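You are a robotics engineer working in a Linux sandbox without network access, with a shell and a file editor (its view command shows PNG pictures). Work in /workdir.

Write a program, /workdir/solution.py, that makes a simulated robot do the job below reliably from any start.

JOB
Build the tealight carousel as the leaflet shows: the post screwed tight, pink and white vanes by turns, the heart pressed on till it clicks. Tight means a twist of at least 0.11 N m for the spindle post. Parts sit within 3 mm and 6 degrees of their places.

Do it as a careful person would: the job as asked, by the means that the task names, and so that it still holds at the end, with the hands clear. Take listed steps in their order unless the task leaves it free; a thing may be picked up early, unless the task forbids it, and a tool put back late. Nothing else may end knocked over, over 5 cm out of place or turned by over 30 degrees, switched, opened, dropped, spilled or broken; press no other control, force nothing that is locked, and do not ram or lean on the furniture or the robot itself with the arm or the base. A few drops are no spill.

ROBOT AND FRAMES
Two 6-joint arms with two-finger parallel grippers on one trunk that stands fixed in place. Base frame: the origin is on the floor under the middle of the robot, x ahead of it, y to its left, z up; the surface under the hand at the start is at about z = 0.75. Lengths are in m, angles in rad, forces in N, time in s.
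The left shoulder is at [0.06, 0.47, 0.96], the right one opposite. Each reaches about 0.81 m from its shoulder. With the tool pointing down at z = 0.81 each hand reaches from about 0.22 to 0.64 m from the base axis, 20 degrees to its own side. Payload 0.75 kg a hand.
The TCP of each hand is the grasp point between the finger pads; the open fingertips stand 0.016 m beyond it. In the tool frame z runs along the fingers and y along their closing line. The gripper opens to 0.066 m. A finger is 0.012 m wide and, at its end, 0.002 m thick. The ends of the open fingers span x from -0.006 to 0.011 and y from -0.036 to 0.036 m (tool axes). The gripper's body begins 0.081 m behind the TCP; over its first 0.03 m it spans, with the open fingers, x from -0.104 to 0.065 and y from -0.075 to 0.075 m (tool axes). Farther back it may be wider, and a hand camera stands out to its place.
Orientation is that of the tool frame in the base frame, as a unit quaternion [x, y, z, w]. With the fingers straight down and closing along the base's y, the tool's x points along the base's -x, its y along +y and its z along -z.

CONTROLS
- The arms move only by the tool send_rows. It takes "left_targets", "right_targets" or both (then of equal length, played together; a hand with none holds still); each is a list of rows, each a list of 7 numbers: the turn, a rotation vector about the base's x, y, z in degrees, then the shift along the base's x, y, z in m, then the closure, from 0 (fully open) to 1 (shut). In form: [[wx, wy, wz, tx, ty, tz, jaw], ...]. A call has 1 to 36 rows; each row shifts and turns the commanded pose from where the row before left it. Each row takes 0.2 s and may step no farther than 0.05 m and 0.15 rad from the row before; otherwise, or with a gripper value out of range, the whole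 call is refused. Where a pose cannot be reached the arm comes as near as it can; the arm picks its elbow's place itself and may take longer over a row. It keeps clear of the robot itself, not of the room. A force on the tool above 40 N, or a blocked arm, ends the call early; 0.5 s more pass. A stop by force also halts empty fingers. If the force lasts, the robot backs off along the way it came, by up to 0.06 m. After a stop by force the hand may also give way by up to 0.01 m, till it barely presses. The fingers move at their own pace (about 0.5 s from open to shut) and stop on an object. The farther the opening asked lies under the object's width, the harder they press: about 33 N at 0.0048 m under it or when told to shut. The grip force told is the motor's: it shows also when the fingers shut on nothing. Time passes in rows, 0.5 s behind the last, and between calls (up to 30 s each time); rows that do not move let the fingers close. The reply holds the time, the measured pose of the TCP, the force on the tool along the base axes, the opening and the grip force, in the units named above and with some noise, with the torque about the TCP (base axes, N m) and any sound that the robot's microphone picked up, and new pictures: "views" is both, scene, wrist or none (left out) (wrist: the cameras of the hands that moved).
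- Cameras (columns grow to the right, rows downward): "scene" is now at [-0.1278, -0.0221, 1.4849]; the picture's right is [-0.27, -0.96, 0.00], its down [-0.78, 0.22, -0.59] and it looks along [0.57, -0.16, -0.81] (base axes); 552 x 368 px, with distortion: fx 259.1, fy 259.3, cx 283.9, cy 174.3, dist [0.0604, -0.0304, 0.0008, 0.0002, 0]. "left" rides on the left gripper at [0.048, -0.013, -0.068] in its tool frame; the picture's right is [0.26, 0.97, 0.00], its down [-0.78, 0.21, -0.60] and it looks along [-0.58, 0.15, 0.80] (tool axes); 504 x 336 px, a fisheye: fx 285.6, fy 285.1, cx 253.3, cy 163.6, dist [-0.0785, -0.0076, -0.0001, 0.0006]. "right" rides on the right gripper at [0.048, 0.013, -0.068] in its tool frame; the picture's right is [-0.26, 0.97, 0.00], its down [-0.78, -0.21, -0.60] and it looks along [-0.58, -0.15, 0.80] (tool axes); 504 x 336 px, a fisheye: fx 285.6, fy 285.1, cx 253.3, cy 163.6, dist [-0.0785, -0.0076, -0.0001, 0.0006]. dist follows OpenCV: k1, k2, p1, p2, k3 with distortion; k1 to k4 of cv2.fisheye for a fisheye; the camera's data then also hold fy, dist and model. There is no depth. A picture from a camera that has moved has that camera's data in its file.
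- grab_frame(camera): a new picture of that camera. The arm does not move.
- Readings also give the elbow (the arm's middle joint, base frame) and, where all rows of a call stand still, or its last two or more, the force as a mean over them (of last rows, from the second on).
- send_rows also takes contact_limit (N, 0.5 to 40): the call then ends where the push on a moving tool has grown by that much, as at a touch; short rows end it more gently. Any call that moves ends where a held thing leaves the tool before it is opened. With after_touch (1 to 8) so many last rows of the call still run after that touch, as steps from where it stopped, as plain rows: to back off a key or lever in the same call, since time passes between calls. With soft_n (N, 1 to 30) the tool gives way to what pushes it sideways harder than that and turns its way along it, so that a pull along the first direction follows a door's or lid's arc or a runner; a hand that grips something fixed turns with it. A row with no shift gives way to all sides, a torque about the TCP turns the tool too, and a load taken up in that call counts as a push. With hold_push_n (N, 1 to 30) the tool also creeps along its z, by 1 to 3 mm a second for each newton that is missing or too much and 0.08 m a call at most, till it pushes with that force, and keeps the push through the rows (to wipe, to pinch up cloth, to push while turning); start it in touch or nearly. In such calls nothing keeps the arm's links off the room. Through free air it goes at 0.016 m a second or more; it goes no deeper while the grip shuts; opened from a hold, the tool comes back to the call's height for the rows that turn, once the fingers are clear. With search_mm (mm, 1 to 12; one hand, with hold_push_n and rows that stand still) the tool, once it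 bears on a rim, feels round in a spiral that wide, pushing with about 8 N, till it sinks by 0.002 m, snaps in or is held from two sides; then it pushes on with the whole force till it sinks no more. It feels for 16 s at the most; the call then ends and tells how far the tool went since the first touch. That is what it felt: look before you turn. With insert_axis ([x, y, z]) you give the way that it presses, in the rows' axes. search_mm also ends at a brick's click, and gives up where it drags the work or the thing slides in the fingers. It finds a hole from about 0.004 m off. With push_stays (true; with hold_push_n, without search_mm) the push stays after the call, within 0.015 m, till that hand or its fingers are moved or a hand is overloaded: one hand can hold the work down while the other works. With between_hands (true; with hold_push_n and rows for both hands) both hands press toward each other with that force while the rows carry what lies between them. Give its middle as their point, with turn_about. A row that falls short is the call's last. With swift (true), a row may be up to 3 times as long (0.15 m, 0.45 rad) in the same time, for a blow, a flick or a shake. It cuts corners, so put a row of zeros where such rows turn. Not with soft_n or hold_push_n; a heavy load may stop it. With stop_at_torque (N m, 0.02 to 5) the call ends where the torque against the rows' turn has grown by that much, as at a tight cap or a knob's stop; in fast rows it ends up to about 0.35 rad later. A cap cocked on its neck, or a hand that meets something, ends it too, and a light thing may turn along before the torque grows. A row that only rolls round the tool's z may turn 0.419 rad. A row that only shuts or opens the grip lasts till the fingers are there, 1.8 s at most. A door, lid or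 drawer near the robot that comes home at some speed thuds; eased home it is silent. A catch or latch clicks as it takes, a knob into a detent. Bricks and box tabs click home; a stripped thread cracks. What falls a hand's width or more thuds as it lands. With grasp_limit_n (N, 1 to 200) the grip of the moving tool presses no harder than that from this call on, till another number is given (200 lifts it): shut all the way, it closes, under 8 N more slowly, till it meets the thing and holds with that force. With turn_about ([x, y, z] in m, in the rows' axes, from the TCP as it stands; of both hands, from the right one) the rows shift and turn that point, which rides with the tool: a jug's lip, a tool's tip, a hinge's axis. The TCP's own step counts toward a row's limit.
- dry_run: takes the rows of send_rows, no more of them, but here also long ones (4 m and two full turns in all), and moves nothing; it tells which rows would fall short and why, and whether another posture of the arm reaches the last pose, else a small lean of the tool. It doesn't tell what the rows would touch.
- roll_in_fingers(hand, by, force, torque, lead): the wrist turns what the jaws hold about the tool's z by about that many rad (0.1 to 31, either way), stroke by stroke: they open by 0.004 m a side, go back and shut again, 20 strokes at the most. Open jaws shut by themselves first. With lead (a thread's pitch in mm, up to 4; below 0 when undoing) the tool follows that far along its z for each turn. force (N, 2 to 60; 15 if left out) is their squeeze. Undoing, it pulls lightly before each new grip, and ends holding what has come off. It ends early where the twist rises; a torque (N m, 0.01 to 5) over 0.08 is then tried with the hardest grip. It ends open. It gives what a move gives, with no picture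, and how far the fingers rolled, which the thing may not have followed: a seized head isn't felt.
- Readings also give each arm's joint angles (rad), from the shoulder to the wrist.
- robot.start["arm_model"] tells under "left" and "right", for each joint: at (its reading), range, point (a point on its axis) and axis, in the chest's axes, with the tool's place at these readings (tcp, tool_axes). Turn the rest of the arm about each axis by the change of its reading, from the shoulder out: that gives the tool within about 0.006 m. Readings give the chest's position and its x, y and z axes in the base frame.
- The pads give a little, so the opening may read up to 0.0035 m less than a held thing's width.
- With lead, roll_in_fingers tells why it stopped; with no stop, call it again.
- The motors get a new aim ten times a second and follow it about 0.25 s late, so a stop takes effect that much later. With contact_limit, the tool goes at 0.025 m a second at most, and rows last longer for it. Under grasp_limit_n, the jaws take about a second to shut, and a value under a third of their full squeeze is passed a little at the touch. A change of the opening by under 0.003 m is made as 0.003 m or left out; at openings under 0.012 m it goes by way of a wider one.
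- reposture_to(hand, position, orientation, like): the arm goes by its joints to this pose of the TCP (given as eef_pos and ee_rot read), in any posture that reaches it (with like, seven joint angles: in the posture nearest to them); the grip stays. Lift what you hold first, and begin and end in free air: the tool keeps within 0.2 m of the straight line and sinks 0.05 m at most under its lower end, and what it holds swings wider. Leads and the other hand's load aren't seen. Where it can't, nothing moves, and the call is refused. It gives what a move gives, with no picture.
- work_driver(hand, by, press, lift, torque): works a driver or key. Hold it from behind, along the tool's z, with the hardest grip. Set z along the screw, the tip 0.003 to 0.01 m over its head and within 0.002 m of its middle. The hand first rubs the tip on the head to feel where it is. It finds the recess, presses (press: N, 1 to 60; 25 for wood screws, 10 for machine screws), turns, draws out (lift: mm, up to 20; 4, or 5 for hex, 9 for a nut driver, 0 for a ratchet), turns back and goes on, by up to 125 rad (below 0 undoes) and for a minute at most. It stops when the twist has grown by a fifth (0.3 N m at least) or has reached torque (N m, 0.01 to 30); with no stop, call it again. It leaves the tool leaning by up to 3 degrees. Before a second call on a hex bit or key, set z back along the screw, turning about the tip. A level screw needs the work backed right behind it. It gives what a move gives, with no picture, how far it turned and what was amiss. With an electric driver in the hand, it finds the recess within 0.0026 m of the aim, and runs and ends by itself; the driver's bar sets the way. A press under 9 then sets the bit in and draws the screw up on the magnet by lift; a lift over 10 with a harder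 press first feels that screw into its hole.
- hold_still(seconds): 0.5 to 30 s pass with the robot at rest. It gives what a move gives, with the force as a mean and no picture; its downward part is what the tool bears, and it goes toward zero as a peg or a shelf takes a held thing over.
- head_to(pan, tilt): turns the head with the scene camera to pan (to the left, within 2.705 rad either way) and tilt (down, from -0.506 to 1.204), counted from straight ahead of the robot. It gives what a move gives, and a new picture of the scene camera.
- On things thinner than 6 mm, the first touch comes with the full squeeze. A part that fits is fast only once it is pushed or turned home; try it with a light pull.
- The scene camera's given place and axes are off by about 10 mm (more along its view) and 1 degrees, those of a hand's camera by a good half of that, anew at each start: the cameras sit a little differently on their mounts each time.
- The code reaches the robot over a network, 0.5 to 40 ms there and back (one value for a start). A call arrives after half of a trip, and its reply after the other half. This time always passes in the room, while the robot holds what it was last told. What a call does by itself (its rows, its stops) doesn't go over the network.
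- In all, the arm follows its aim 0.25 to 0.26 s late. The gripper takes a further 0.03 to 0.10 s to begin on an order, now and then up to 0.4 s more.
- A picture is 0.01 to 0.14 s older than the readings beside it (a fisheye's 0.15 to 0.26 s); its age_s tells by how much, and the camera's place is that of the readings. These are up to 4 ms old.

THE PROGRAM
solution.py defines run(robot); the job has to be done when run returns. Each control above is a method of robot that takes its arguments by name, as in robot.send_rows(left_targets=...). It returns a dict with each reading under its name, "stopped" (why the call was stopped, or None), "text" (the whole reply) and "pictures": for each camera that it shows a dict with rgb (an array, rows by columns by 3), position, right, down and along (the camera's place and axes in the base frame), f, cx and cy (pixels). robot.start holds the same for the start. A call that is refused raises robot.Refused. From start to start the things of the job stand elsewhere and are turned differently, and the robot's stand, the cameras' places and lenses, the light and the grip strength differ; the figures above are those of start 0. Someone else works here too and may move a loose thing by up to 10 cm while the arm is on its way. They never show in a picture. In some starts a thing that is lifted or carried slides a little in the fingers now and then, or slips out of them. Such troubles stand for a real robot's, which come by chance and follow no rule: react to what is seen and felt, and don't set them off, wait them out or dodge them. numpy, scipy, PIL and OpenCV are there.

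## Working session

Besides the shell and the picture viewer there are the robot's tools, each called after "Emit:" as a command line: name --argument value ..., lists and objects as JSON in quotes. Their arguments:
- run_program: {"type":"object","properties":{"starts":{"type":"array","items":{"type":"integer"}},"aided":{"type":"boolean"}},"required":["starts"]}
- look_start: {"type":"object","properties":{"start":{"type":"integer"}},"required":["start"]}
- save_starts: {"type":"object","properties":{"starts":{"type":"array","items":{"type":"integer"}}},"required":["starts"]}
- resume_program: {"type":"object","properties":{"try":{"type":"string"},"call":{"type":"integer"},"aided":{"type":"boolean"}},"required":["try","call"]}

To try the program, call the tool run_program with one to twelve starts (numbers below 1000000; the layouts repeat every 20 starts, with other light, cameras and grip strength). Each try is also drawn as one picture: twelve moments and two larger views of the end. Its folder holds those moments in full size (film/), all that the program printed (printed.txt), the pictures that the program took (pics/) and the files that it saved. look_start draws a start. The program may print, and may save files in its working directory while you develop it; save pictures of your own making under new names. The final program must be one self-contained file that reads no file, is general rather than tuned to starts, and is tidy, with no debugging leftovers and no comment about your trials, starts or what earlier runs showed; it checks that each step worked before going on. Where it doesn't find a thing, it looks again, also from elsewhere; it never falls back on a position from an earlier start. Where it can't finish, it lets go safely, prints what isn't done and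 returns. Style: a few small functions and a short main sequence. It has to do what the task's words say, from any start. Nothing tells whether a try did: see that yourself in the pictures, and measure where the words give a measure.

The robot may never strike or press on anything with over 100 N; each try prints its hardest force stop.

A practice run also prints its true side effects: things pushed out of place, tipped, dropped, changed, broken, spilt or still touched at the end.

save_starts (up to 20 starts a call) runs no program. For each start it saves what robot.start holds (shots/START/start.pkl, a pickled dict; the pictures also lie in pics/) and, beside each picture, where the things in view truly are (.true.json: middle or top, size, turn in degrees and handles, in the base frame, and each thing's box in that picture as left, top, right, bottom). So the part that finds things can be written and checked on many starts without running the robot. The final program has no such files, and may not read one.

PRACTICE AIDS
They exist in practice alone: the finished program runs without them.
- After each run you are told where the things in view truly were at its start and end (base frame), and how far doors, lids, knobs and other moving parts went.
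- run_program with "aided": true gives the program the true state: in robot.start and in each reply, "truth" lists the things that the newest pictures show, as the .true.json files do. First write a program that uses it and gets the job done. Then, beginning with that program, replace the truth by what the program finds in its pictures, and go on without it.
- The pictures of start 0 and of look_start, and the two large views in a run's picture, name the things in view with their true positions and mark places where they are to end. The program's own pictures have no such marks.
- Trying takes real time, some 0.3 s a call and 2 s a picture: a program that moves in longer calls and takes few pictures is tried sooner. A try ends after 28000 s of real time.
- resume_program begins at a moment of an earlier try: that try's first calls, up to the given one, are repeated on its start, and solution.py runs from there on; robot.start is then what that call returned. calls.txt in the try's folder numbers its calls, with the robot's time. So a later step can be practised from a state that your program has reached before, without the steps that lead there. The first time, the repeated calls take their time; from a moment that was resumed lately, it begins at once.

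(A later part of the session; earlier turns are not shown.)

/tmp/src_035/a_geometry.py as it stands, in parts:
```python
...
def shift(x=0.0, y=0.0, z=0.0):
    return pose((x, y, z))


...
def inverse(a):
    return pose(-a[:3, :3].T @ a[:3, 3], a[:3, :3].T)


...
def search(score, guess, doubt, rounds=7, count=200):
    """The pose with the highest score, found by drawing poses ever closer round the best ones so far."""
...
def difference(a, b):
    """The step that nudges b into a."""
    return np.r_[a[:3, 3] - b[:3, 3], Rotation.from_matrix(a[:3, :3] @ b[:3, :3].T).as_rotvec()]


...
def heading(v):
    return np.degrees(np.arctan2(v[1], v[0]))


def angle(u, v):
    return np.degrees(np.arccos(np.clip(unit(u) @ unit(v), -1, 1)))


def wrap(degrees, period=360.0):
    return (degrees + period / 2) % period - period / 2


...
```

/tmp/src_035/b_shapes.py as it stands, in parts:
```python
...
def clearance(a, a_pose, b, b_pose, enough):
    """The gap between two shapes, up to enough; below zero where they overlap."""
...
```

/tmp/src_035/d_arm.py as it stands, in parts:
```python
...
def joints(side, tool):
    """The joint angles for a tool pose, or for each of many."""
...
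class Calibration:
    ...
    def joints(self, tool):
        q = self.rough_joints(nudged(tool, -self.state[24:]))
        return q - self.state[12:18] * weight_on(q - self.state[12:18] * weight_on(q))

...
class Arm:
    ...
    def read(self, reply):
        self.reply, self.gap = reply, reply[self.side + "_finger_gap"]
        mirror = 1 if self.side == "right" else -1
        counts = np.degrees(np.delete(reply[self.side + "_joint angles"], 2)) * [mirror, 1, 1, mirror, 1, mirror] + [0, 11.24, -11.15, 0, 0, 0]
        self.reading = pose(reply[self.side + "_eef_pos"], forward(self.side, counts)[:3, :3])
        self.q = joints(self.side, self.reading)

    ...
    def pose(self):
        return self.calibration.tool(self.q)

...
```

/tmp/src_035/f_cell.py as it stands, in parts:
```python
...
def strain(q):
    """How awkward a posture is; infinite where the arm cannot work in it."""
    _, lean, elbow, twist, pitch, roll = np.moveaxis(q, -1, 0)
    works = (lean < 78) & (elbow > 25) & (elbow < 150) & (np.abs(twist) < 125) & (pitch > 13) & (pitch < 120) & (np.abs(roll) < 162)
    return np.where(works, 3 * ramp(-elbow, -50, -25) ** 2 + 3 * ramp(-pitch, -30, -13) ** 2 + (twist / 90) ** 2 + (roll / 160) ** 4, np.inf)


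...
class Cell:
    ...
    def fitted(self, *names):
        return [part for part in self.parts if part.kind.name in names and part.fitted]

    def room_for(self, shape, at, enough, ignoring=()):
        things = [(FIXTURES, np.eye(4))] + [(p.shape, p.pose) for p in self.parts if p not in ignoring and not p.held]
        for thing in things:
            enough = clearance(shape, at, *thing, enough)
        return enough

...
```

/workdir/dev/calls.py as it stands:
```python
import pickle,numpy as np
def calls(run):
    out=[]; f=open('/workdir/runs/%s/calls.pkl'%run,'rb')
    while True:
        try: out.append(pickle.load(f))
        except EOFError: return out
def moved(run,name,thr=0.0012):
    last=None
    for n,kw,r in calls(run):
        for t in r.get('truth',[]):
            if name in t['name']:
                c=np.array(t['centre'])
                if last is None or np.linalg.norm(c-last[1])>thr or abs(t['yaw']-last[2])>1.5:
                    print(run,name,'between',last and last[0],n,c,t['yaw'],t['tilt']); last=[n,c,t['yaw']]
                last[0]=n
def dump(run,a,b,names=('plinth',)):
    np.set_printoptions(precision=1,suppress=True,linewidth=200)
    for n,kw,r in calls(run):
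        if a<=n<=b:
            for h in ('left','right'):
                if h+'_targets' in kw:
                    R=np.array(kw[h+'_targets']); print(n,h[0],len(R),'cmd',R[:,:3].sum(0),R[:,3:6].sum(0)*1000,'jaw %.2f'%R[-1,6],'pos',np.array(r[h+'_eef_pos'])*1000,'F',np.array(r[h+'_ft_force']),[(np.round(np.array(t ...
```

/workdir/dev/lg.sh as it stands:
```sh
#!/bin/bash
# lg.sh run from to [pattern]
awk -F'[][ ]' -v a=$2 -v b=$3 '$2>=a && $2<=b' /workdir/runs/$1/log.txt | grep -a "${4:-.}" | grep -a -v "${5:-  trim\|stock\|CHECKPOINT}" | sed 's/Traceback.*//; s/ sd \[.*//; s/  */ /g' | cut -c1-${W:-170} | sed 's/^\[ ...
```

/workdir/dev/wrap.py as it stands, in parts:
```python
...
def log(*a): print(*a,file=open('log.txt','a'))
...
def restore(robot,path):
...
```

```bash
cd /workdir; grep -a -c "aligned" runs/035_*/log.txt | tr '\n' ' '; echo; for r in runs/035_*; do grep -a -B3 -A0 "  feel" $r/log.txt | grep -a "lower\|feel" | sed "s/^\[\([0-9]*\) [0-9]*s [0-9]*r\]/${r: -2} \1/; s/  */ /g" | awk '/lower/{l=$0} /feel/{print l " ||| " substr($0,1,200)}' | sed 's/stopped//; s/lower//' | cut -c1-250; done | head -70
```

```text
runs/035_start54/log.txt:9 runs/035_start55/log.txt:14 runs/035_start56/log.txt:9 runs/035_start57/log.txt:9 runs/035_start58/log.txt:10 runs/035_start59/log.txt:10 runs/035_start60/log.txt:11 runs/035_start61/log.txt:10 runs/035_start62/log.txt:9 runs/035_start63/log.txt:9 runs/035_start64/log.txt:10 runs/035_start65/log.txt:10 
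54 661  [0.67 0.45 3.85] [0.3 0.8 5.2] ||| 54 663 feel ['the right tool went since the first touch: [-0.0007, -0.0009, -0.0011]'] [ 9. 12.6 5.4]
54 870  [0.24 0.1 1.64] [ 4. -3. 0.9] ||| 54 872 feel ['the left tool went since the first touch: [0.001, 0.0021, -0.0004]'] [ 10.2 -14. 5.4]
55 569  [2.85 1.15 4.26] [1.4 1. 4.9] ||| 55 571 feel ['the right tool went since the first touch: [-0.0014, -0.0021, -0.0005]'] [ -9.6 -12.4 4.6]
55 606  [2.5 2.28 4.17] [4.1 4.7 4.6] ||| 55 608 feel ['the right tool went since the first touch: [0.0007, -0.001, -0.0009]'] [11.2 11.4 7.4]
55 735  [1.23 2.17 4.17] [-7.4 -8.7 2. ] ||| 55 737 feel ['the right tool went since the first touch: [-0.0015, -0.0024, -0.0014]'] [10.7 11. 6.6]
55 790  [2.59 1.73 4.21] [7. 6. 4.3] ||| 55 792 feel ['the right tool went since the first touch: [-0.001, -0.002, -0.0013]'] [11.2 9.9 5.6]
55 898  [1.76 0.09 4.1 ] [2.9 1.8 6.1] ||| 55 900 feel ['the right tool went since the first touch: [0.001, 0.0016, -0.0033]', ' in row 3 (right hand): it sank and bears again, or is held from two sides; the commanded pose is now the me
55 973  [ 2.15 -1.76 4.42] [ 6.9 -4.6 4.1] ||| 55 975 feel ['the left tool went since the first touch: [-0.0011, 0.0001, -0.0018]'] [-5.6 7. 6.7]
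55 1014  [-0. -0.22 3.37] [-10.4 8.6 -2.5] ||| 55 1016 feel ['the left tool went since the first touch: [0.0019, -0.0019, -0.0002]'] [-0.8 -1.5 11.4]
55 1173  [ 1.86 -1.49 4.51] [ 3.9 -4.4 5.4] ||| 55 1175 feel ['the left tool went since the first touch: [-0.0028, 0.003, -0.0141]', ' in row 3 (left hand): it sank and bears again, or is held from two sides; the commanded pose is now the me
56 485  [-0.18 1.22 2.79] [4.2 3.6 2.9] ||| 56 487 feel ['the right tool went since the first touch: [-0.0003, -0.0005, -0.0377]', ' in row 3 (right hand): it sank and bears again, or is held from two sides; the commanded pose is now the
56 777  [ 2.11 -1.79 5.06] [ 4.8 -4.7 6.8] ||| 56 779 feel ['the left tool went since the first touch: [-0.0035, 0.0011, -0.014]', ' in row 3 (left hand): it sank and bears again, or is held from two sides; the commanded pose is now the mea
57 536  [-0.15 -1.16 3.01] [ 2.9 -3.1 8.7] ||| 57 538 feel ['the left tool went since the first touch: [-0.0001, 0.0004, -0.0003]'] [ 1.8 -0.3 7.8]
57 696  [ 0.82 -0.36 3.53] [-1.1 0.1 1.2] ||| 57 698 feel ['the left tool went since the first touch: [-0.0004, 0.0004, -0.013]', ' in row 3 (left hand): it sank and bears again, or is held from two sides; the commanded pose is now the mea
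57 761  [ 2.63 -2.66 3.8 ] [ 1.9 -2.4 4.9] ||| 57 763 feel ['the left tool went since the first touch: [-0.0032, 0.0024, -0.014]', ' in row 3 (left hand): it sank and bears again, or is held from two sides; the commanded pose is now the mea
57 892  [1.27 2.28 4.46] [6.5 7.5 4.1] ||| 57 894 feel ['the right tool went since the first touch: [-0.0028, -0.0043, -0.0144]', ' in row 3 (right hand): it sank and bears again, or is held from two sides; the commanded pose is now the
57 953  [ 1.5 -0.28 2.05] [ 1.1 -3.2 2.5] ||| 57 955 feel ['the left tool went since the first touch: [-0.0002, 0.0, -0.0123]', ' in row 3 (left hand): it sank and bears again, or is held from two sides; the commanded pose is now the measu
58 420  [1.36 0.45 2.56] [4.7 5.9 4.6] ||| 58 422 feel ['the right tool went since the first touch: [-0.0006, -0.0004, -0.0003]'] [11.1 11.4 7.2]
58 600  [2.36 2.1 4.11] [6.1 6.5 6.5] ||| 58 602 feel ['the right tool went since the first touch: [-0.0031, -0.0018, -0.0137]', ' in row 3 (right hand): it sank and bears again, or is held from two sides; the commanded pose is now the
58 805  [1.94 2.57 4.25] [-0.4 -1.4 4.7] ||| 58 807 feel ['the right tool went since the first touch: [-0.003, -0.004, -0.0141]', ' in row 3 (right hand): it sank and bears again, or is held from two sides; the commanded pose is now the m
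59 758  [ 1.76 -2.46 4.61] [ 1.6 -1.6 3. ] ||| 59 760 feel ['the left tool went since the first touch: [-0.0029, 0.004, -0.0131]', ' in row 3 (left hand): it sank and bears again, or is held from two sides; the commanded pose is now the mea
59 910  [0.44 0.52 4.06] [-0.7 -2. 3.3] ||| 59 912 feel ['the right tool went since the first touch: [-0.0004, 0.0, -0.013]', ' in row 3 (right hand): it sank and bears again, or is held from two sides; the commanded pose is now the meas
59 1183  [ 1.26 -1.47 4.23] [ 4.5 -4.3 4.9] ||| 59 1185 feel ['the left tool went since the first touch: [-0.003, 0.0022, -0.0133]', ' in row 3 (left hand): it sank and bears again, or is held from two sides; the commanded pose is now the me
59 1266  [1.76 1.75 4.12] [2.2 2. 2.8] ||| 59 1268 feel ['the right tool went since the first touch: [-0.0019, -0.0034, -0.0139]', ' in row 3 (right hand): it sank and bears again, or is held from two sides; the commanded pose is now th
60 399  [1.39 0.89 2.65] [3.6 3. 5.4] ||| 60 401 feel ['the right tool went since the first touch: [-0.0001, 0.0, -0.0374]', ' in row 3 (right hand): it sank and bears again, or is held from two sides; the commanded pose is now the mea
60 579  [2.27 2.28 4.32] [ 0.5 -0.7 5.2] ||| 60 581 feel ['the right tool went since the first touch: [-0.003, -0.0042, -0.0139]', ' in row 3 (right hand): it sank and bears again, or is held from two sides; the commanded pose is now the 
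60 661  [2.76 2.83 3.99] [1.4 0.2 3.8] ||| 60 663 feel ['the right tool went since the first touch: [-0.0035, -0.0012, -0.0005]'] [9.3 8.1 6.2]
60 681  [1.59 1.22 4.77] [2.1 0. 7.5] ||| 60 683 feel ['the right tool went since the first touch: [-0.0008, -0.0006, -0.0105]', ' in row 3 (right hand): it sank and bears again, or is held from two sides; the commanded pose is now the
60 760  [ 1.53 -2.04 5.53] [ 2.2 -2.4 3.5] ||| 60 762 feel ['the left tool went since the first touch: [-0.0018, 0.0022, -0.0141]', ' in row 3 (left hand): it sank and bears again, or is held from two sides; the commanded pose is now the me
60 831  [ 1.29 -0.91 3.91] [-3.5 5.5 1.5] ||| 60 833 feel ['the left tool went since the first touch: [-0.0016, 0.002, -0.0142]', ' in row 3 (left hand): it sank and bears again, or is held from two sides; the commanded pose is now the mea
60 915  [2.96 2.4 4.13] [2.4 2.8 3.3] ||| 60 917 feel ['the right tool went since the first touch: [-0.0037, -0.0038, -0.0141]', ' in row 3 (right hand): it sank and bears again, or is held from two sides; the commanded pose is now the
61 728  [ 0.38 -0.1 3.83] [-4.2 -5.8 3.4] ||| 61 730 feel ['the right tool went since the first touch: [0.0001, -0.0001, -0.0126]', ' in row 3 (right hand): it sank and bears again, or is held from two sides; the commanded pose is now the 
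61 955  [2.1 0.56 5.29] [-2.6 1.7 1.9] ||| 61 957 feel ['the left tool went since the first touch: [0.002, -0.0005, -0.0029]'] [-2.1 -1.2 11.4]
61 1093  [ 0.78 -0.72 4.21] [ 4.1 -1.9 7.4] ||| 61 1095 feel ['the left tool went since the first touch: [-0.001, 0.001, -0.0002]', ' in row 3 (left hand): it sank and bears again, or is held from two sides; the commanded pose is now the mea
61 1187  [ 0.59 -1.12 3.69] [ 4.6 -4.6 1.7] ||| 61 1189 feel ['the left tool went since the first touch: [0.0005, -0.0002, -0.0018]', 'heard: snap'] [-2.3 2.6 0.7]
62 444  [ 0.01 -0.49 1.71] [ 0. -0.6 1.1] ||| 62 446 feel ['the left tool went since the first touch: [0.0006, 0.0028, -0.0002]'] [ 12.3 -13.7 6.1]
62 593  [1.06 1.59 4.24] [1.6 1.7 2.1] ||| 62 595 feel ['the right tool went since the first touch: [-0.0029, -0.0042, -0.0142]', ' in row 3 (right hand): it sank and bears again, or is held from two sides; the commanded pose is now the
62 650  [0.54 0.83 3.24] [-4.5 -5.4 6.7] ||| 62 652 feel ['the right tool went since the first touch: [-0.0039, -0.0028, 0.0006]'] [13.5 16.1 3.8]
62 841  [ 1.26 -1.33 4.51] [ 1. -2. 4.1] ||| 62 843 feel ['the left tool went since the first touch: [-0.0031, 0.0019, -0.0136]', ' in row 3 (left hand): it sank and bears again, or is held from two sides; the commanded pose is now the me
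62 1013  [0.51 1.18 2.69] [-2.9 -3.1 5.4] ||| 62 1015 feel ['the right tool went since the first touch: [-0.0005, 0.0001, -0.0119]', ' in row 3 (right hand): it sank and bears again, or is held from two sides; the commanded pose is now the
63 440  [0.2 1.45 3.37] [3.5 4.5 3.6] ||| 63 442 feel ['the right tool went since the first touch: [0.0002, -0.0003, -0.013]', ' in row 3 (right hand): it sank and bears again, or is held from two sides; the commanded pose is now the m
63 604  [0.94 0.01 3.95] [ 3.5 -1.9 4.7] ||| 63 606 feel ['the left tool went since the first touch: [0.0023, 0.0011, -0.0001]'] [-15.2 12.8 1.8]
63 751  [ 2.98 -1.44 3.99] [ 3. -2.5 3.7] ||| 63 753 feel ['the left tool went since the first touch: [-0.0044, 0.0027, -0.0142]', ' in row 3 (left hand): it sank and bears again, or is held from two sides; the commanded pose is now the me
63 824  [0.71 0.24 4.31] [1.1 0.8 3. ] ||| 63 826 feel ['the right tool went since the first touch: [0.0003, 0.0, -0.0126]', ' in row 3 (right hand): it sank and bears again, or is held from two sides; the commanded pose is now the meas
63 926  [1.66 1.12 3.17] [3.7 6.6 0.8] ||| 63 928 feel ['the right tool went since the first touch: [-0.0015, -0.0014, -0.0007]'] [ 7.5 10.2 6.8]
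64 358  [0.68 1.61 3.54] [-1.1 -2.1 2.6] ||| 64 360 feel ['the right tool went since the first touch: [-0.0005, -0.0004, -0.0006]'] [ -9.2 -15.3 10.1]
64 413  [ 0.9 -0.22 3.37] [-0.5 -0.9 0.4] ||| 64 415 feel ['the right tool went since the first touch: [-0.0031, -0.0006, -0.0008]'] [8.2 7.1 5.1]
64 446  [ 2.93 -1.8 4.08] [ 6.7 -3.5 4.8] ||| 64 448 feel ['the left tool went since the first touch: [-0.0022, -0.0027, -0.0003]'] [-1.8 1.5 4.4]
64 464  [ 0.86 -0.02 3.99] [ 1.2 -0.4 3.4] ||| 64 466 feel ['the left tool went since the first touch: [-0.0011, 0.0004, -0.0005]'] [ 9.2 -9.2 6.7]
64 551  [ 2.36 -1.81 4.63] [ 7.6 -6.2 5.5] ||| 64 553 feel ['the left tool went since the first touch: [-0.0047, 0.0023, -0.0141]', ' in row 3 (left hand): it sank and bears again, or is held from two sides; the commanded pose is now the me
64 619  [ 2.36 -1.59 3.94] [ 3.7 -4.7 6.6] ||| 64 621 feel ['the left tool went since the first touch: [-0.004, 0.001, -0.014]', ' in row 3 (left hand): it sank and bears again, or is held from two sides; the commanded pose is now the measu
64 776  [ 1.36 -1.64 4.44] [ 2.2 -1.6 4.4] ||| 64 778 feel ['the left tool went since the first touch: [-0.0017, 0.0024, -0.0138]', ' in row 3 (left hand): it sank and bears again, or is held from two sides; the commanded pose is now the me
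65 438  [0.28 0.14 2.58] [6.5 7.4 5.6] ||| 65 440 feel ['the right tool went since the first touch: [-0.0008, 0.0002, -0.038]', ' in row 3 (right hand): it sank and bears again, or is held from two sides; the commanded pose is now the m
65 586  [ 2.56 -1.76 4.53] [ 3.4 -4.3 4.8] ||| 65 588 feel ['the left tool went since the first touch: [-0.0015, 0.0029, -0.0002]'] [-9.3 8.6 4.1]
65 617  [ 1.91 -0.45 5.07] [-1.9 3.1 0.4] ||| 65 619 feel ['the left tool went since the first touch: [-0.0005, 0.0002, -0.0133]', ' in row 3 (left hand): it sank and bears again, or is held from two sides; the commanded pose is now the me
65 773  [ 0.39 -0.22 3.82] [-0.7 1.1 2.6] ||| 65 775 feel ['the left tool went since the first touch: [-0.0003, -0.0042, 0.0005]'] [-6.1 7.8 8.4]
65 863  [1.5 0.94 3.51] [2.4 1.7 6.1] ||| 65 865 feel ['the right tool went since the first touch: [-0.0006, -0.0003, -0.013]', ' in row 3 (right hand): it sank and bears again, or is held from two sides; the commanded pose is now the 
```

```bash
cd /workdir && python -c "
exec(open('dev/calls.py').read())
dump('035_start57',106,118,('tealight',))
" | cut -c1-260; dev/lg.sh 035_start57 95 118; echo; dev/lg.sh 035_start63 825 840; echo;  dev/lg.sh 035_start61 135 156
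```

```text
106 l 1 cmd [0. 0. 0.] [0. 0. 0.] jaw 0.26 pos [350.4 191.7 836.2] F [ 0.9 -0.5 -0.7] [([359, 185, 770], 0), ([453, 123, 786], 0), ([452, 47, 786], 0), ([293, -32, 768], 27)]
107 l 1 cmd [0. 0. 0.] [0. 0. 0.] jaw 0.26 pos [350.4 191.7 836.2] F [ 0.3 -0.9 -0.6] [([359, 185, 770], 0), ([453, 123, 786], 0), ([452, 47, 786], 0), ([293, -32, 768], 27)]
108 l 8 cmd [ 1.1 -1.8  0.2] [  7.3   0.2 -39. ] jaw 0.26 pos [358.5 193.5 797.8] F [ 1.9 -3.5 -0.7] [([377, 135, 770], 0), ([453, 123, 786], 0), ([452, 47, 786], 0), ([293, -32, 768], 27)]
109 l 4 cmd [0. 0. 0.] [-0.3  0.2 -1. ] jaw 0.26 pos [357.9 194.2 797. ] F [ 3.2 -3.6 -0.9] [([377, 135, 770], 0), ([453, 123, 786], 0), ([452, 47, 786], 0), ([293, -32, 768], 27)]
110 l 4 cmd [0. 0. 0.] [-1.  -0.9 -0.8] jaw 0.26 pos [358.6 193.8 797. ] F [ 0.9 -1.  -1. ] [([377, 135, 770], 0), ([453, 123, 786], 0), ([452, 47, 786], 0), ([293, -32, 768], 27)]
111 l 4 cmd [0. 0. 0.] [-0.4 -0.4  0.3] jaw 0.26 pos [356.8 192.5 797. ] F [-0.6  1.7 -0.5] [([377, 135, 770], 0), ([453, 123, 786], 0), ([452, 47, 786], 0), ([293, -32, 768], 27)]
112 l 5 cmd [-0.  -0.1  0.1] [  4.1  -1.  -10. ] jaw 0.26 pos [359.7 191.1 785.6] F [-0.1  1.3 -0.2] [([377, 135, 770], 0), ([453, 123, 786], 0), ([452, 47, 786], 0), ([293, -32, 768], 27)]
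113 l 1 cmd [0. 0. 0.] [0. 0. 0.] jaw 1.00 pos [359.8 191.1 785.6] F [-0.2  0.8 -0.3] [([377, 135, 770], 0), ([453, 123, 786], 0), ([452, 47, 786], 0), ([293, -32, 768], 27)]
114 l 1 cmd [0. 0. 0.] [0. 0. 0.] jaw 1.00 pos [359.8 191.1 785.7] F [-0.7 -0.4 -0.6] [([377, 135, 770], 0), ([453, 123, 786], 0), ([452, 47, 786], 0), ([293, -32, 768], 27)]
115 l 1 cmd [0. 0. 0.] [0. 0. 0.] jaw 1.00 pos [359.9 191.1 785.7] F [-0.6 -0.6 -0.9] [([377, 135, 770], 0), ([453, 123, 786], 0), ([452, 47, 786], 0), ([293, -32, 768], 27)]
116 l 1 cmd [0. 0. 0.] [0. 0. 0.] jaw 0.84 pos [359.9 191.  785.7] F [ 0.3 -0.4 -0.5] [([377, 135, 770], 0), ([453, 123, 786], 0), ([452, 47, 786], 0), ([293, -32, 768], 27)]
117 l 9 cmd [-0.1  0.1 -0.5] [-10.4   3.4  43.4] jaw 0.84 pos [351.9 197.3 827.6] F [ 2.1 -1.3 -2.4] [([377, 135, 770], 0), ([453, 123, 786], 0), ([452, 47, 786], 0), ([293, -32, 768], 27)]
118 l 1 cmd [0. 0. 0.] [0. 0. 0.] jaw 0.00 pos [351.5 197.9 827.5] F [ 2.5 -0.6 -1.4] [([377, 135, 770], 0), ([453, 123, 786], 0), ([452, 47, 786], 0), ([293, -32, 768], 27)]
99 reg left 0.90 149 [ 0.01 -0.05 -0.01]
99 reg right 0.85 166 [-0.04 0. 0.01]
99 fit 018 plinth sup 0.76 n 1433 [-0.13 -0.11 0.03] [0. 0. 0.2]
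99 fit 019 tealight sup 0.58 n 132 [-0.69 0.07 -9.31] [ 0.3 -0.2 0.1]
99 miss [-0.7 0.21 0.34 0.49 -0.62 0.01]
99 DONE tealight [-38.88 -37.97 16.34] [([0.359, 0.185, 0.77], 73.0, 0), ([0.453, 0.123, 0.786], -77.0, 0), ([0.452, 0.047, 0.786], 18.0, 0), ([0.293, -0.032,
99 STEP a tealight in its ring
99 plan tealight left True 65 gap 0.049 roll 0 [-131.13 100.56 0.21] 0 [37.73 38.9 16.64] 0
103 reg left 0.80 307 [-0.05 0.28 -0.09]
103 fit 020 tealight sup 1.00 n 50 [-0.43 -3.67 2.26] [ 0.4 0.2 -0.2]
106 reg left 0.87 237 [-0.1 0.65 -0.1 ]
106 fit 021 tealight sup 1.00 n 50 [-0.92 3.04 -0.09] [-1.7 -0.9 0.1]
106 fit 022 tealight sup 0.86 n 100 [ 1.25 -0.32 -1.89] [ 2.4 -1. 0. ]
115 gripped tealight left 0.0004 0.038 0.0 [ 0.1 -0.55 0.09 2.68 -1.49 -5.07]
115 TROUBLE the fingers missed the tealight 

826 STOPPED stopped in row 3 (right hand): it sank and bears again, or is held from two sides; the commanded pose is now the measured one
826 feel ['the right tool went since the first touch: [0.0003, 0.0, -0.0126]', 'stopped in row 3 (right hand): it sank and bears again, or is held from two 
827 reg left 0.88 126 [-0.05 -0. -0.22]
827 reg right 0.86 345 [0.24 0.03 0.16]
827 fit 192 hub sup 0.77 n 105 [0.1 0.48 0.06] [1. 0.3 1.1]
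827 fit 193 white vane sup 0.91 n 157 [-0.22 -0.02 0.12] [ 0.1 0.2 -0. ]
827 miss [-0.16 0.09 0.29 -0.72 -0.51 -1.48]
828 lower [-0.82 -0.31 -0.15] [-6. -5.7 2.2]
831 reg left 0.79 136 [-0.06 0.02 -0.16]
831 reg right 0.83 313 [-0.2 -0.06 -0.09]
831 fit 194 hub sup 0.83 n 109 [-0.54 -0.38 0.01] [ 0.4 0.1 -0.3]
831 fit 195 white vane sup 0.87 n 225 [0.29 0.1 0.17] [ 2.6 -1.1 1.9]
831 miss [-0.53 -0.21 0.03 2.1 -1.82 0.14]
831 DONE white vane [-10.97 -18.5 18.02] [([0.598, -0.026, 0.896], -12.0, 3), ([0.503, -0.057, 0.895], -132.0, 4), ([0.524, 0.04, 0.897], 108.0, 2)] [([0.54
831 STEP the heart pressed on
831 plan heart right False 40 gap 0.0268 roll 0 [-113.94 -189.53 9.35] 94 [-148.32 -250.57 9.14] 94
835 reg right 0.88 412 [ 0.06 -0.24 0.2 ]
835 fit 196 heart sup 0.90 n 109 [ 0.79 -0.51 -0.65] [-0.4 0.4 0.3]
838 reg right 0.70 453 [ 0.44 -0.31 -0.14]
838 fit 197 heart sup 0.00 n 106 [0. 0. 0.] [0. 0. 0.]
838 TROUBLE the heart is not where it should be age(cell, "heart", hub, heart_seats(cell, hub.pose[:3, 3]), 15 * MM) | ~~~~~~^^^^^^^^^^^^^^^^^^^^^^^^^^^^^^^

139 gripped tealight left 0.0367 0.038 13.0 [ 1.51 -0.95 1.61 0.42 -2.55 2.32]
140 TROUBLE the tealight does not sit in its ring 
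143 reg left 0.97 201 [-0.13 -0.07 0.1 ]
143 fit 030 tealight sup 0.98 n 66 [-0.71 -0.05 4.24] [-2.5 2.4 0.5]
145 reg left 0.98 248 [-0.53 0.65 -0.29]
145 fit 031 tealight sup 0.93 n 66 [-0.73 -0.4 -0.13] [-0. 0.6 -0. ]
148 laying [ 0.41 0.04 1.73 -1.04 -4.16 4.97] [1.1 1.2 3.1]
152 reg left 0.95 255 [-0.17 0.28 -0.29]
154 reg left 1.00 36 [ 0.88 0.09 -0.25]
154 fit 032 tealight sup 0.66 n 100 [ 1.93 0.46 -2.29] [ 0.4 -1.4 0.4]
154 TROUBLE the tealight has not stayed where it was put 
```

```bash
cd /workdir && W=200 dev/lg.sh 035_start55 722 820 . "trim\|stock\|CHECK\| reg "; echo; W=200 dev/lg.sh 035_start62 466 488 . "trim\|stock\|CHECK\| reg "
```

```text
723 gripped pink vane right 0.0091 0.0096 21.8 [-0.54 -0.46 0.61 2. 1.77 3.68]
725 fit 150 pink vane sup 0.67 n 100 [ 0.72 -0.27 0.54] [ 1.1 0.7 -1.1]
729 fit 151 hub sup 0.96 n 232 [ 0.36 -0.17 -0.43] [-0.1 0.2 -1. ]
729 fit 152 pink vane sup 0.81 n 205 [-0.06 0.12 0.39] [ 0.6 -0.5 0.3]
729 miss [-0.25 0.83 5.52 0.68 -0.75 1.41]
733 lower [1.28 1.26 4.63] [-1.2 -3. 1.8]
734 lower [1.22 1.99 4.38] [4.6 1.4 4.3]
735 lower [1.23 2.17 4.17] [-7.4 -8.7 2. ]
737 feel ['the right tool went since the first touch: [-0.0015, -0.0024, -0.0014]'] [10.7 11. 6.6]
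738 fit 153 hub sup 0.88 n 207 [ 0.03 -0.33 -0.22] [ 1.5 -2.3 3.5]
738 fit 154 pink vane sup 0.85 n 222 [0.58 0.54 0.31] [ 2.6 -2.4 -0.1]
738 miss [ 0.27 2.09 13.99 2.22 -1.4 -3.7 ]
740 fit 155 hub sup 0.97 n 201 [ 0.06 -0.17 0.05] [-0.7 0. -2.6]
740 fit 156 pink vane sup 0.86 n 222 [-0.34 -0.25 0.36] [ 0.2 -0.3 -0.2]
740 miss [-1.6 -0.94 -1.13 3.84 -1.98 -1.24]
749 fit 157 hub sup 0.97 n 202 [-0.2 0.22 0.03] [-0.6 1.1 1.6]
749 fit 158 pink vane sup 0.87 n 212 [0.28 0.2 0.08] [ 0.7 -0.4 0.1]
749 miss [-0.75 -0.37 -1.47 0.96 -1.52 -1.56]
761 fit 159 hub sup 0.96 n 212 [-0.07 0.14 0.02] [-0.6 0.7 1.9]
761 fit 160 pink vane sup 0.84 n 212 [-0.1 -0.07 0.19] [0.2 0.1 0. ]
761 miss [-1.41 0.74 0.19 0.63 -0.36 -2.07]
773 fit 161 hub sup 0.95 n 205 [-0.22 -0.27 0.09] [ 1.2 -1.6 -0.2]
773 fit 162 pink vane sup 0.89 n 202 [-0.05 -0.1 -0.03] [-0.1 -0.3 -0.1]
773 miss [ 0.41 -0.04 -1.63 -1.95 1.5 -0.02]
785 fit 163 hub sup 0.94 n 202 [-0.37 -0.76 0.16] [-0.6 0.3 0.2]
785 fit 164 pink vane sup 0.91 n 200 [0.04 0.06 0.19] [ 0.8 -0.8 -0.1]
785 miss [-0.04 -0.26 -2.35 1.03 -0.62 -0.14]
788 lower [1.72 1.3 4.41] [5.7 5.7 4.5]
789 lower [2.53 1.85 4.2 ] [-2. -1.9 4. ]
790 lower [2.59 1.73 4.21] [7. 6. 4.3]
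792 feel ['the right tool went since the first touch: [-0.001, -0.002, -0.0013]'] [11.2 9.9 5.6]
793 fit 165 hub sup 0.94 n 207 [ 0.59 0.19 -0.44] [ 1.6 -0.4 4.6]
793 fit 166 pink vane sup 0.87 n 207 [0.64 0.73 0.44] [ 3.5 -2.5 0.1]
793 miss [ 1.08 1.65 13.91 5.07 -4.3 -6.23]
795 fit 167 hub sup 0.97 n 211 [-0.18 0.65 0.19] [-1.3 0.9 -0. ]
795 fit 168 pink vane sup 0.87 n 215 [-0.1 0.12 0.35] [ 0.5 -0.3 0.3]
795 miss [-1.69 -1.9 -1.14 7.26 -6.07 -6.01]
807 fit 169 hub sup 0.95 n 219 [-0.52 -0.64 0.3 ] [ 0.1 -0.5 -0. ]
807 fit 170 pink vane sup 0.87 n 189 [-0.01 -0.15 0.19] [ 0.4 -0.3 -0.2]
807 miss [-0.05 0.03 -2.96 -0.07 0.44 -0.24]
818 fit 171 hub sup 0.96 n 217 [ 0.41 0.35 -0.28] [-1.3 0.4 0.3]
818 fit 172 pink vane sup 0.82 n 211 [-0.09 -0.06 0.21] [ 0.1 -0. 0.1]
818 miss [-1.29 -1.48 -0.66 1.26 0.07 -0.32]
818 TROUBLE the pink vane has shifted too far in the fingers ~~~~~~~~~~~^^^^^^ | File "/workdir/src/i_steps.py", line 183, in fit_vane | vane, hole = engage(cell, name, hub, vane_seats(c

469 fit 101 pink vane sup 0.98 n 174 [ 0.4 0.59 -0.42] [2.2 0.2 0.8]
472 fit 102 pink vane sup 1.00 n 74 [-0.32 0.02 -0.63] [-0.1 -0.6 0.2]
472 fit 103 pink vane sup 0.98 n 248 [ 0.22 -0.04 -0.06] [ 0.1 0.7 -0.1]
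480 gripped pink vane right 0.0088 0.0096 33.3 [ 0.57 0.83 -0.34 -0.93 -4.01 -1.31]
482 fit 104 pink vane sup 0.88 n 66 [-0. -0.4 0.41] [ 0.1 -0.2 0.2]
486 fit 105 hub sup 0.81 n 313 [0.06 0.54 0.38] [ 0.2 -0.5 -0. ]
486 fit 106 pink vane sup 0.84 n 208 [-0.37 -0.17 0.4 ] [ 0.1 -0.1 -0. ]
486 miss [ 0.79 -1.9 6.64 0.11 0.5 -0.33]
486 TROUBLE the pink vane has shifted too far in the fingers ~~~~~~~~~~~^^^^^^ | File "/workdir/src/i_steps.py", line 183, in fit_vane | vane, hole = engage(cell, name, hub, vane_seats(c
```

```bash
cd /workdir && cat > dev/t50.py <<'EOF'
exec(open('/workdir/dev/wrap.py').read())
import sys
cell = restore(None, sys.argv[1])
part = [p for p in cell.parts if p.held][0]; arm = part.on
hub = cell.fitted('hub')[0]
hole = min(SOCKETS, key=lambda s: np.linalg.norm((hub.pose @ s - part.pose)[:3, 3]))
tool = hub.pose @ shift(z=0.0152) @ hole @ inverse(part.at)
q = arm.calibration.joints(tool)
print(q, strain(q), cell.room_for(arm.shape, tool, MM, [part]), heading(hole[:3,0]), heading((hub.pose@hole)[:3,0]), heading(arm.shoulder-hub.middle))
print('grasp', difference(inverse(part.at), part.grasp.tool) * [1000,1000,1000,57,57,57], angle(part.grasp.tool[:3,2], -UP))
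for p in cell.parts:
    if p is not part: print(p.kind.name, clearance(arm.shape, tool, p.shape, p.pose, 0.01))
EOF
export OMP_NUM_THREADS=1; python dev/t50.py runs/035_start62/ck_486.pkl | head -12;  python dev/t50.py runs/035_start55/ck_818.pkl | head -3; dev/lg.sh 035_start55 736 786 "trim" "CHECK" | head -50
```

```text
[49.624 66.594 15.924  0.924 76.614 -1.216] inf 0.001 -120.00000000000001 -130.16873224423463 -130.15261173916952
grasp [-0.771  0.05  -1.821  0.126  0.016 -0.221] 19.999999999999993
plinth 0.01
post 0.007489483334170055
hub 0.01
heart 0.01
pink vane 0.01
pink vane 0.01
white vane 0.01
white vane 0.01
white vane 0.01
tealight 0.01
[ 44.63   64.293  24.157   5.1    63.869 -19.989] inf 0.001 0.0 -122.33520447861864 -134.15025911167498
grasp [ -2.623  -0.271  -0.777   0.425 -13.674   0.207] 44.00000000000001
plinth 0.01
741 trim [4.38 3.18 1.14] [-6.4 -6.9 -0.8]
742 trim [1.66 0.97 1.02] [ 0. -0.1 2.4]
743 trim [-0.17 0.57 4.18] [3. 3.4 2.2]
744 trim [ 0.86 -0.14 3.79] [-2.2 -1.9 -2.5]
745 trim [1.43 0.26 3.16] [-2.5 -1.9 -3.1]
746 trim [0.38 1.1 0.29] [-10.7 -10.6 -1.2]
747 trim [-0.59 1.15 1.4 ] [ -9.7 -11.3 -1.1]
748 trim [0.15 0.45 1.02] [-4.7 -4.7 -1.1]
750 trim [1.65 0.19 2.21] [-5.1 -3.1 -1.3]
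751 trim [1.08 0.87 1.9 ] [-2.5 -2.4 -0.2]
752 trim [0.45 0.38 2.5 ] [-6.7 -6.8 0.2]
753 trim [0.4 0.4 2.33] [-1. -1.3 0.8]
754 trim [0.38 0.73 1.88] [-6.8 -7.5 -0.9]
755 trim [0.38 0.83 1.57] [-12.1 -11. -2.1]
756 trim [-1. -0.4 -1.3] [3.2 3.9 2.3]
757 trim [-1.2 0.38 -0.33] [-3.3 -3.7 -0.3]
758 trim [-0.73 0.5 -0.08] [-4.9 -3.6 -0.9]
759 trim [0.05 1.14 0.48] [-1.8 -2.3 -0.7]
762 trim [ 3.17 -0.29 1.48] [-10. -10.4 -0.2]
763 trim [-2.01 1.55 6.6 ] [-7.9 -6.1 -0.5]
764 trim [-1.35 1. 2.66] [8.2 8.8 1.1]
765 trim [0.59 0.53 4.21] [14. 15.4 -0.1]
766 trim [1.05 0.29 4.41] [ 3.3 4.4 -3.9]
767 trim [1.19 0.43 2.53] [-3.5 -2.6 -4.1]
768 trim [ 0.48 -0.62 -1.03] [-0.3 0.5 -1.3]
769 trim [-0.86 0.57 -1.26] [3.5 2.6 0.9]
770 trim [-1.1 0.11 -1.05] [2. 1.6 0.3]
771 trim [0.88 0.59 2.29] [10.2 10.2 -0.2]
774 trim [0.46 0.05 3.96] [ 9. 9.1 -0.8]
775 trim [0.96 0.39 3.53] [ 2. 2.3 -4. ]
776 trim [1.22 0.72 1.97] [-3.3 -2.8 -6.1]
777 trim [1.49 0.51 0.67] [-8.2 -7.9 -2.5]
778 trim [-3. 1.45 -2.04] [-7.5 -6.6 -1.9]
779 trim [ 0.22 -1.13 -1.71] [-2.4 -3.3 -0.6]
780 trim [-0.26 -0.56 -2.13] [-3.7 -3.4 -1.2]
781 trim [-0.69 -0.88 -2.56] [4.2 4.5 1.9]
782 trim [-0.03 0.7 0.44] [ 5.4 4.7 -0.1]
783 trim [0.04 0.45 2.11] [ 5. 5.3 -1.3]
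785 trim [0.04 0.26 2.35] [ 4.5 5. -1.7]
786 trim [0.76 0.59 0.31] [-1.3 -1.6 -1.9]
```

```bash
cd /workdir && cat > dev/t51.py <<'EOF'
exec(open('/workdir/dev/wrap.py').read())
import sys,re
rows=[]
for d in sorted(glob.glob('/workdir/runs/%s_*'%sys.argv[1])):
    L=open(d+'/log.txt').read().split('\n'); trims=0; meas=0
    for i,l in enumerate(L):
        if 'gripped' in l or ' feel' in l or ' lower' in l: trims=0; meas=0
        if ' trim' in l: trims+=1
        if '  miss' in l: meas+=1
        if 'CHECKPOINT aligned' in l:
            n=int(l[1:].split()[0]); cell=restore(None,d+'/ck_%d.pkl'%n); part=[p for p in cell.parts if p.held][0]
            nxt=[x for x in L[i+1:i+6]]
            rows.append((part.kind.name[-4:],d[-2:],n,part.on.q[2],part.on.q[0],trims,meas,any(' feel' in x for x in nxt),angle(part.on.pose[:3,2],-UP)))
for kind in ('post','hub','vane','eart'):
    R=[r for r in rows if r[0]==kind]
    for lo,hi in ((0,30),(30,38),(38,46),(46,55),(55,65),(65,180)):
        S=[r for r in R if lo<=r[3]<hi]
        if S: print(kind,lo,hi,len(S),'trims %.1f meas %.1f feel %.2f lean %.0f'%(np.mean([r[5] for r in S]),np.mean([r[6] for r in S]),np.mean([r[7] for r in S]),np.mean([r[8] for r in S])))
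EOF
export OMP_NUM_THREADS=1; python dev/t51.py 035
```

```text
post 38 46 3 trims 9.0 meas 2.0 feel 0.00 lean 40
post 46 55 6 trims 8.8 meas 1.8 feel 0.00 lean 33
post 55 65 2 trims 8.0 meas 1.5 feel 0.00 lean 32
post 65 180 4 trims 6.8 meas 1.8 feel 0.00 lean 32
hub 0 30 2 trims 12.0 meas 1.5 feel 0.00 lean 40
hub 38 46 7 trims 7.9 meas 1.7 feel 0.57 lean 35
hub 46 55 3 trims 21.3 meas 3.0 feel 0.33 lean 40
vane 0 30 1 trims 9.0 meas 3.0 feel 1.00 lean 27
vane 30 38 4 trims 11.8 meas 2.0 feel 1.00 lean 26
vane 38 46 21 trims 13.3 meas 2.5 feel 0.57 lean 28
vane 46 55 29 trims 8.4 meas 1.9 feel 0.52 lean 28
vane 55 65 20 trims 8.8 meas 2.1 feel 0.65 lean 19
vane 65 180 6 trims 9.0 meas 2.2 feel 0.50 lean 22
eart 30 38 2 trims 8.5 meas 2.0 feel 0.00 lean 51
eart 38 46 2 trims 6.0 meas 2.0 feel 1.00 lean 51
eart 46 55 3 trims 12.0 meas 2.3 feel 0.00 lean 51
eart 55 65 1 trims 6.0 meas 2.0 feel 0.00 lean 52
eart 65 180 4 trims 7.0 meas 2.0 feel 0.25 lean 52
```

```bash
cd /workdir && cat > dev/t52.py <<'EOF'
import glob,re,sys,numpy as np
for d in sorted(sum([glob.glob('/workdir/runs/%s_*'%a) for a in sys.argv[1:]],[])):
    held=None;k=0
    for l in open(d+'/log.txt'):
        if 'gripped' in l: held=re.search(r'gripped (.*?) (left|right)',l)[1]; k=0
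        if any(x in l for x in ('laying',' lower',' feel','TROUBLE','DONE','NOT SEATED')): held=None
        m=re.search(r'fit (\d+) (.*?) sup (\S+) n (\d+) \[(.*?)\] \[(.*?)\]',l)
        if m and m[2]==held:
            t=np.array(m[5].split(),float); r=np.array(m[6].split(),float); k+=1
            if (np.linalg.norm(t)>2.2 or np.linalg.norm(r)>5) and not(held=='tealight' and (t[2]<-6 or k==1 and np.linalg.norm(r)<7)): print(d[-11:],l.split()[0],held,'k',k,m[3],m[4],t,r)
EOF
python dev/t52.py 034 035 | head -50
```

```text
034_start48 [144 tealight k 3 0.50 132 [ 1.    0.09 -5.32] [  1.1 -11.3  -0. ]
034_start48 [226 heart k 1 0.93 44 [0.09 0.1  1.21] [ 5.6 -0.1 -1.7]
034_start48 [798 white vane k 1 0.92 110 [0.03 0.92 2.13] [ 2.1 -3.1 -1.5]
034_start49 [93 tealight k 3 0.66 132 [-0.75  1.77 -5.31] [ 7.6  3.1 -0.3]
034_start49 [203 tealight k 5 0.75 132 [ 1.27 -0.47 -5.79] [-3.4 -9.2  0.5]
034_start49 [270 tealight k 3 0.58 132 [-1.07  2.46 -5.36] [ 5.1  7.2 -0.4]
034_start50 [761 white vane k 2 0.96 83 [0.31 1.45 2.16] [-1.2 -1.5  0.3]
034_start50 [838 white vane k 1 0.84 83 [ 0.08  0.25 -2.  ] [-5.3  3.7 -0.7]
034_start51 [89 tealight k 2 0.86 104 [ 1.92 -0.76 -1.07] [ 0.7 -1.1  0. ]
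034_start51 [160 tealight k 4 0.64 132 [ 1.53  1.16 -5.01] [  6.2 -10.8   0. ]
034_start51 [759 white vane k 1 0.79 68 [ 0.35  3.49 -0.7 ] [-0.1  1.1  2.5]
034_start52 [137 tealight k 5 0.70 132 [-1.18 -0.73 -5.24] [3.6 4.5 0.3]
034_start52 [194 tealight k 2 0.82 98 [ 2.36  0.34 -1.97] [-2.8 -1.1  0.1]
034_start52 [351 tealight k 2 0.83 103 [ 1.9   1.27 -1.67] [ 0.1 -0.8  0. ]
034_start53 [475 pink vane k 1 0.90 92 [ 0.97 -0.04 -2.33] [-1.8 -7.2 -0.9]
034_start53 [822 white vane k 1 0.84 88 [-1.09  5.23 -4.85] [-1.8  2.9  3.1]
035_start54 [179 tealight k 4 0.62 132 [ 2.32  2.59 -3.75] [  7.  -11.1  -0.5]
035_start54 [216 white vane k 1 0.85 86 [-0.05  0.39 -2.39] [ 5.4 -3.7 -1.1]
035_start54 [958 heart k 1 0.92 75 [ 0.17 -0.32  0.71] [-4.8 -5.3 -1.3]
035_start55 [122 tealight k 4 0.78 132 [-0.77  0.96 -5.77] [1.  8.3 0.3]
035_start55 [422 hub k 1 0.93 267 [2.52 3.55 1.19] [ 0.5 -0.5 -2.2]
035_start55 [519 pink vane k 2 0.99 90 [ 2.12 -1.67 -2.37] [ 2.6 -0.8  3.1]
035_start56 [115 tealight k 5 0.60 132 [-1.22 -0.55 -5.96] [-7.4  2.3 -0.2]
035_start56 [149 tealight k 3 0.63 132 [-0.14  2.02 -5.86] [ 8.6  2.2 -0.1]
035_start57 [942 heart k 2 0.68 173 [0.84 1.13 1.11] [ 1.3 -2.6  5. ]
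035_start58 [183 heart k 2 0.77 48 [-0.43 -0.43 -1.4 ] [-4.8 -7.7  1.3]
035_start59 [148 tealight k 3 0.78 132 [-0.84 -0.71 -5.28] [-4.4  5.5 -0.3]
035_start59 [748 pink vane k 1 0.96 71 [-0.57  2.58  0.27] [3.4 1.4 2.1]
035_start61 [65 tealight k 2 0.66 85 [-0.21  0.68 -2.34] [ 1.2 -0.3  0. ]
035_start61 [96 tealight k 3 0.58 132 [ 0.35 -0.12 -5.17] [ 6.1  4.3 -0.1]
035_start61 [116 tealight k 3 0.58 132 [ 0.25 -0.19 -4.88] [ 2.4  5.2 -0.4]
035_start61 [134 tealight k 3 0.66 132 [-0.06 -0.09 -5.33] [4.9 6.6 0.2]
035_start61 [659 pink vane k 1 0.95 73 [0.04 1.71 1.76] [ 6.1 -0.8  2.6]
035_start61 [1118 heart k 2 0.89 88 [ 0.19 -0.02 -5.45] [-2.   2.4 -0.2]
035_start63 [196 post k 2 0.67 462 [ 1.75 -1.29 -1.05] [ 0.1 -0.1 -0. ]
035_start63 [662 white vane k 1 0.75 70 [1.11 0.25 2.62] [0.4 0.2 0.8]
```

```bash
cd /workdir && cat > dev/t53.py <<'EOF'
exec(open('/workdir/dev/calls.py').read())
import sys,glob,os,collections
keys=collections.Counter()
for d in sorted(sum([glob.glob('/workdir/runs/%s_*'%a) for a in sys.argv[1:]],[])):
    run=os.path.basename(d); hits=[]
    if not os.path.exists(d+'/calls.pkl'): continue
    for n,kw,r in calls(run):
        for k in r:
            keys[k]+=1
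            if 'reach' in k or 'clear' in k: hits.append((n,k[:5],str(r[k])[-90:],np.round(np.degrees(r[k.split()[0]+'_joint angles'][0]))))
    if hits: print(run,len(hits),[h[0] for h in hits],hits[0],hits[-1])
print([(k,v) for k,v in keys.items() if v<5000])
EOF
python dev/t53.py 034 035
```

```text
035_start59 37 [175, 176, 177, 178, 179, 180, 181, 182, 183, 184, 185, 231, 232, 233, 234, 235, 236, 237, 238, 239, 240, 241, 289, 290, 291, 292, 293, 294, 295, 296, 297, 298, 299, 1025, 1026, 1027, 1028] (175, 'right', "row 3 (row 3: the arm would meet the robot's body; short by 0.005 m and 0.0 rad)", np.float64(80.0)) (1028, 'right', "row 1 (row 1: the arm would meet the robot's body; short by 0.006 m and 0.0 rad)", np.float64(59.0))
035_start64 2 [363, 418] (363, 'right', "row 1 (row 1: the arm can't take that pose from this posture; short by 0.0 m and 0.07 rad)", np.float64(50.0)) (418, 'right', "row 1 (row 1: the arm can't take that pose from this posture; short by 0.0 m and 0.07 rad)", np.float64(49.0))
[('the right tool went since the first touch', 41), ('stopped in row 3 (right hand)', 28), ('the left tool went since the first touch', 40), ('stopped in row 3 (left hand)', 26), ('heard', 18), ('stopped in row 6 (right hand)', 1), ('right hand out of reach, approached as far as the arm can', 39)]
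```

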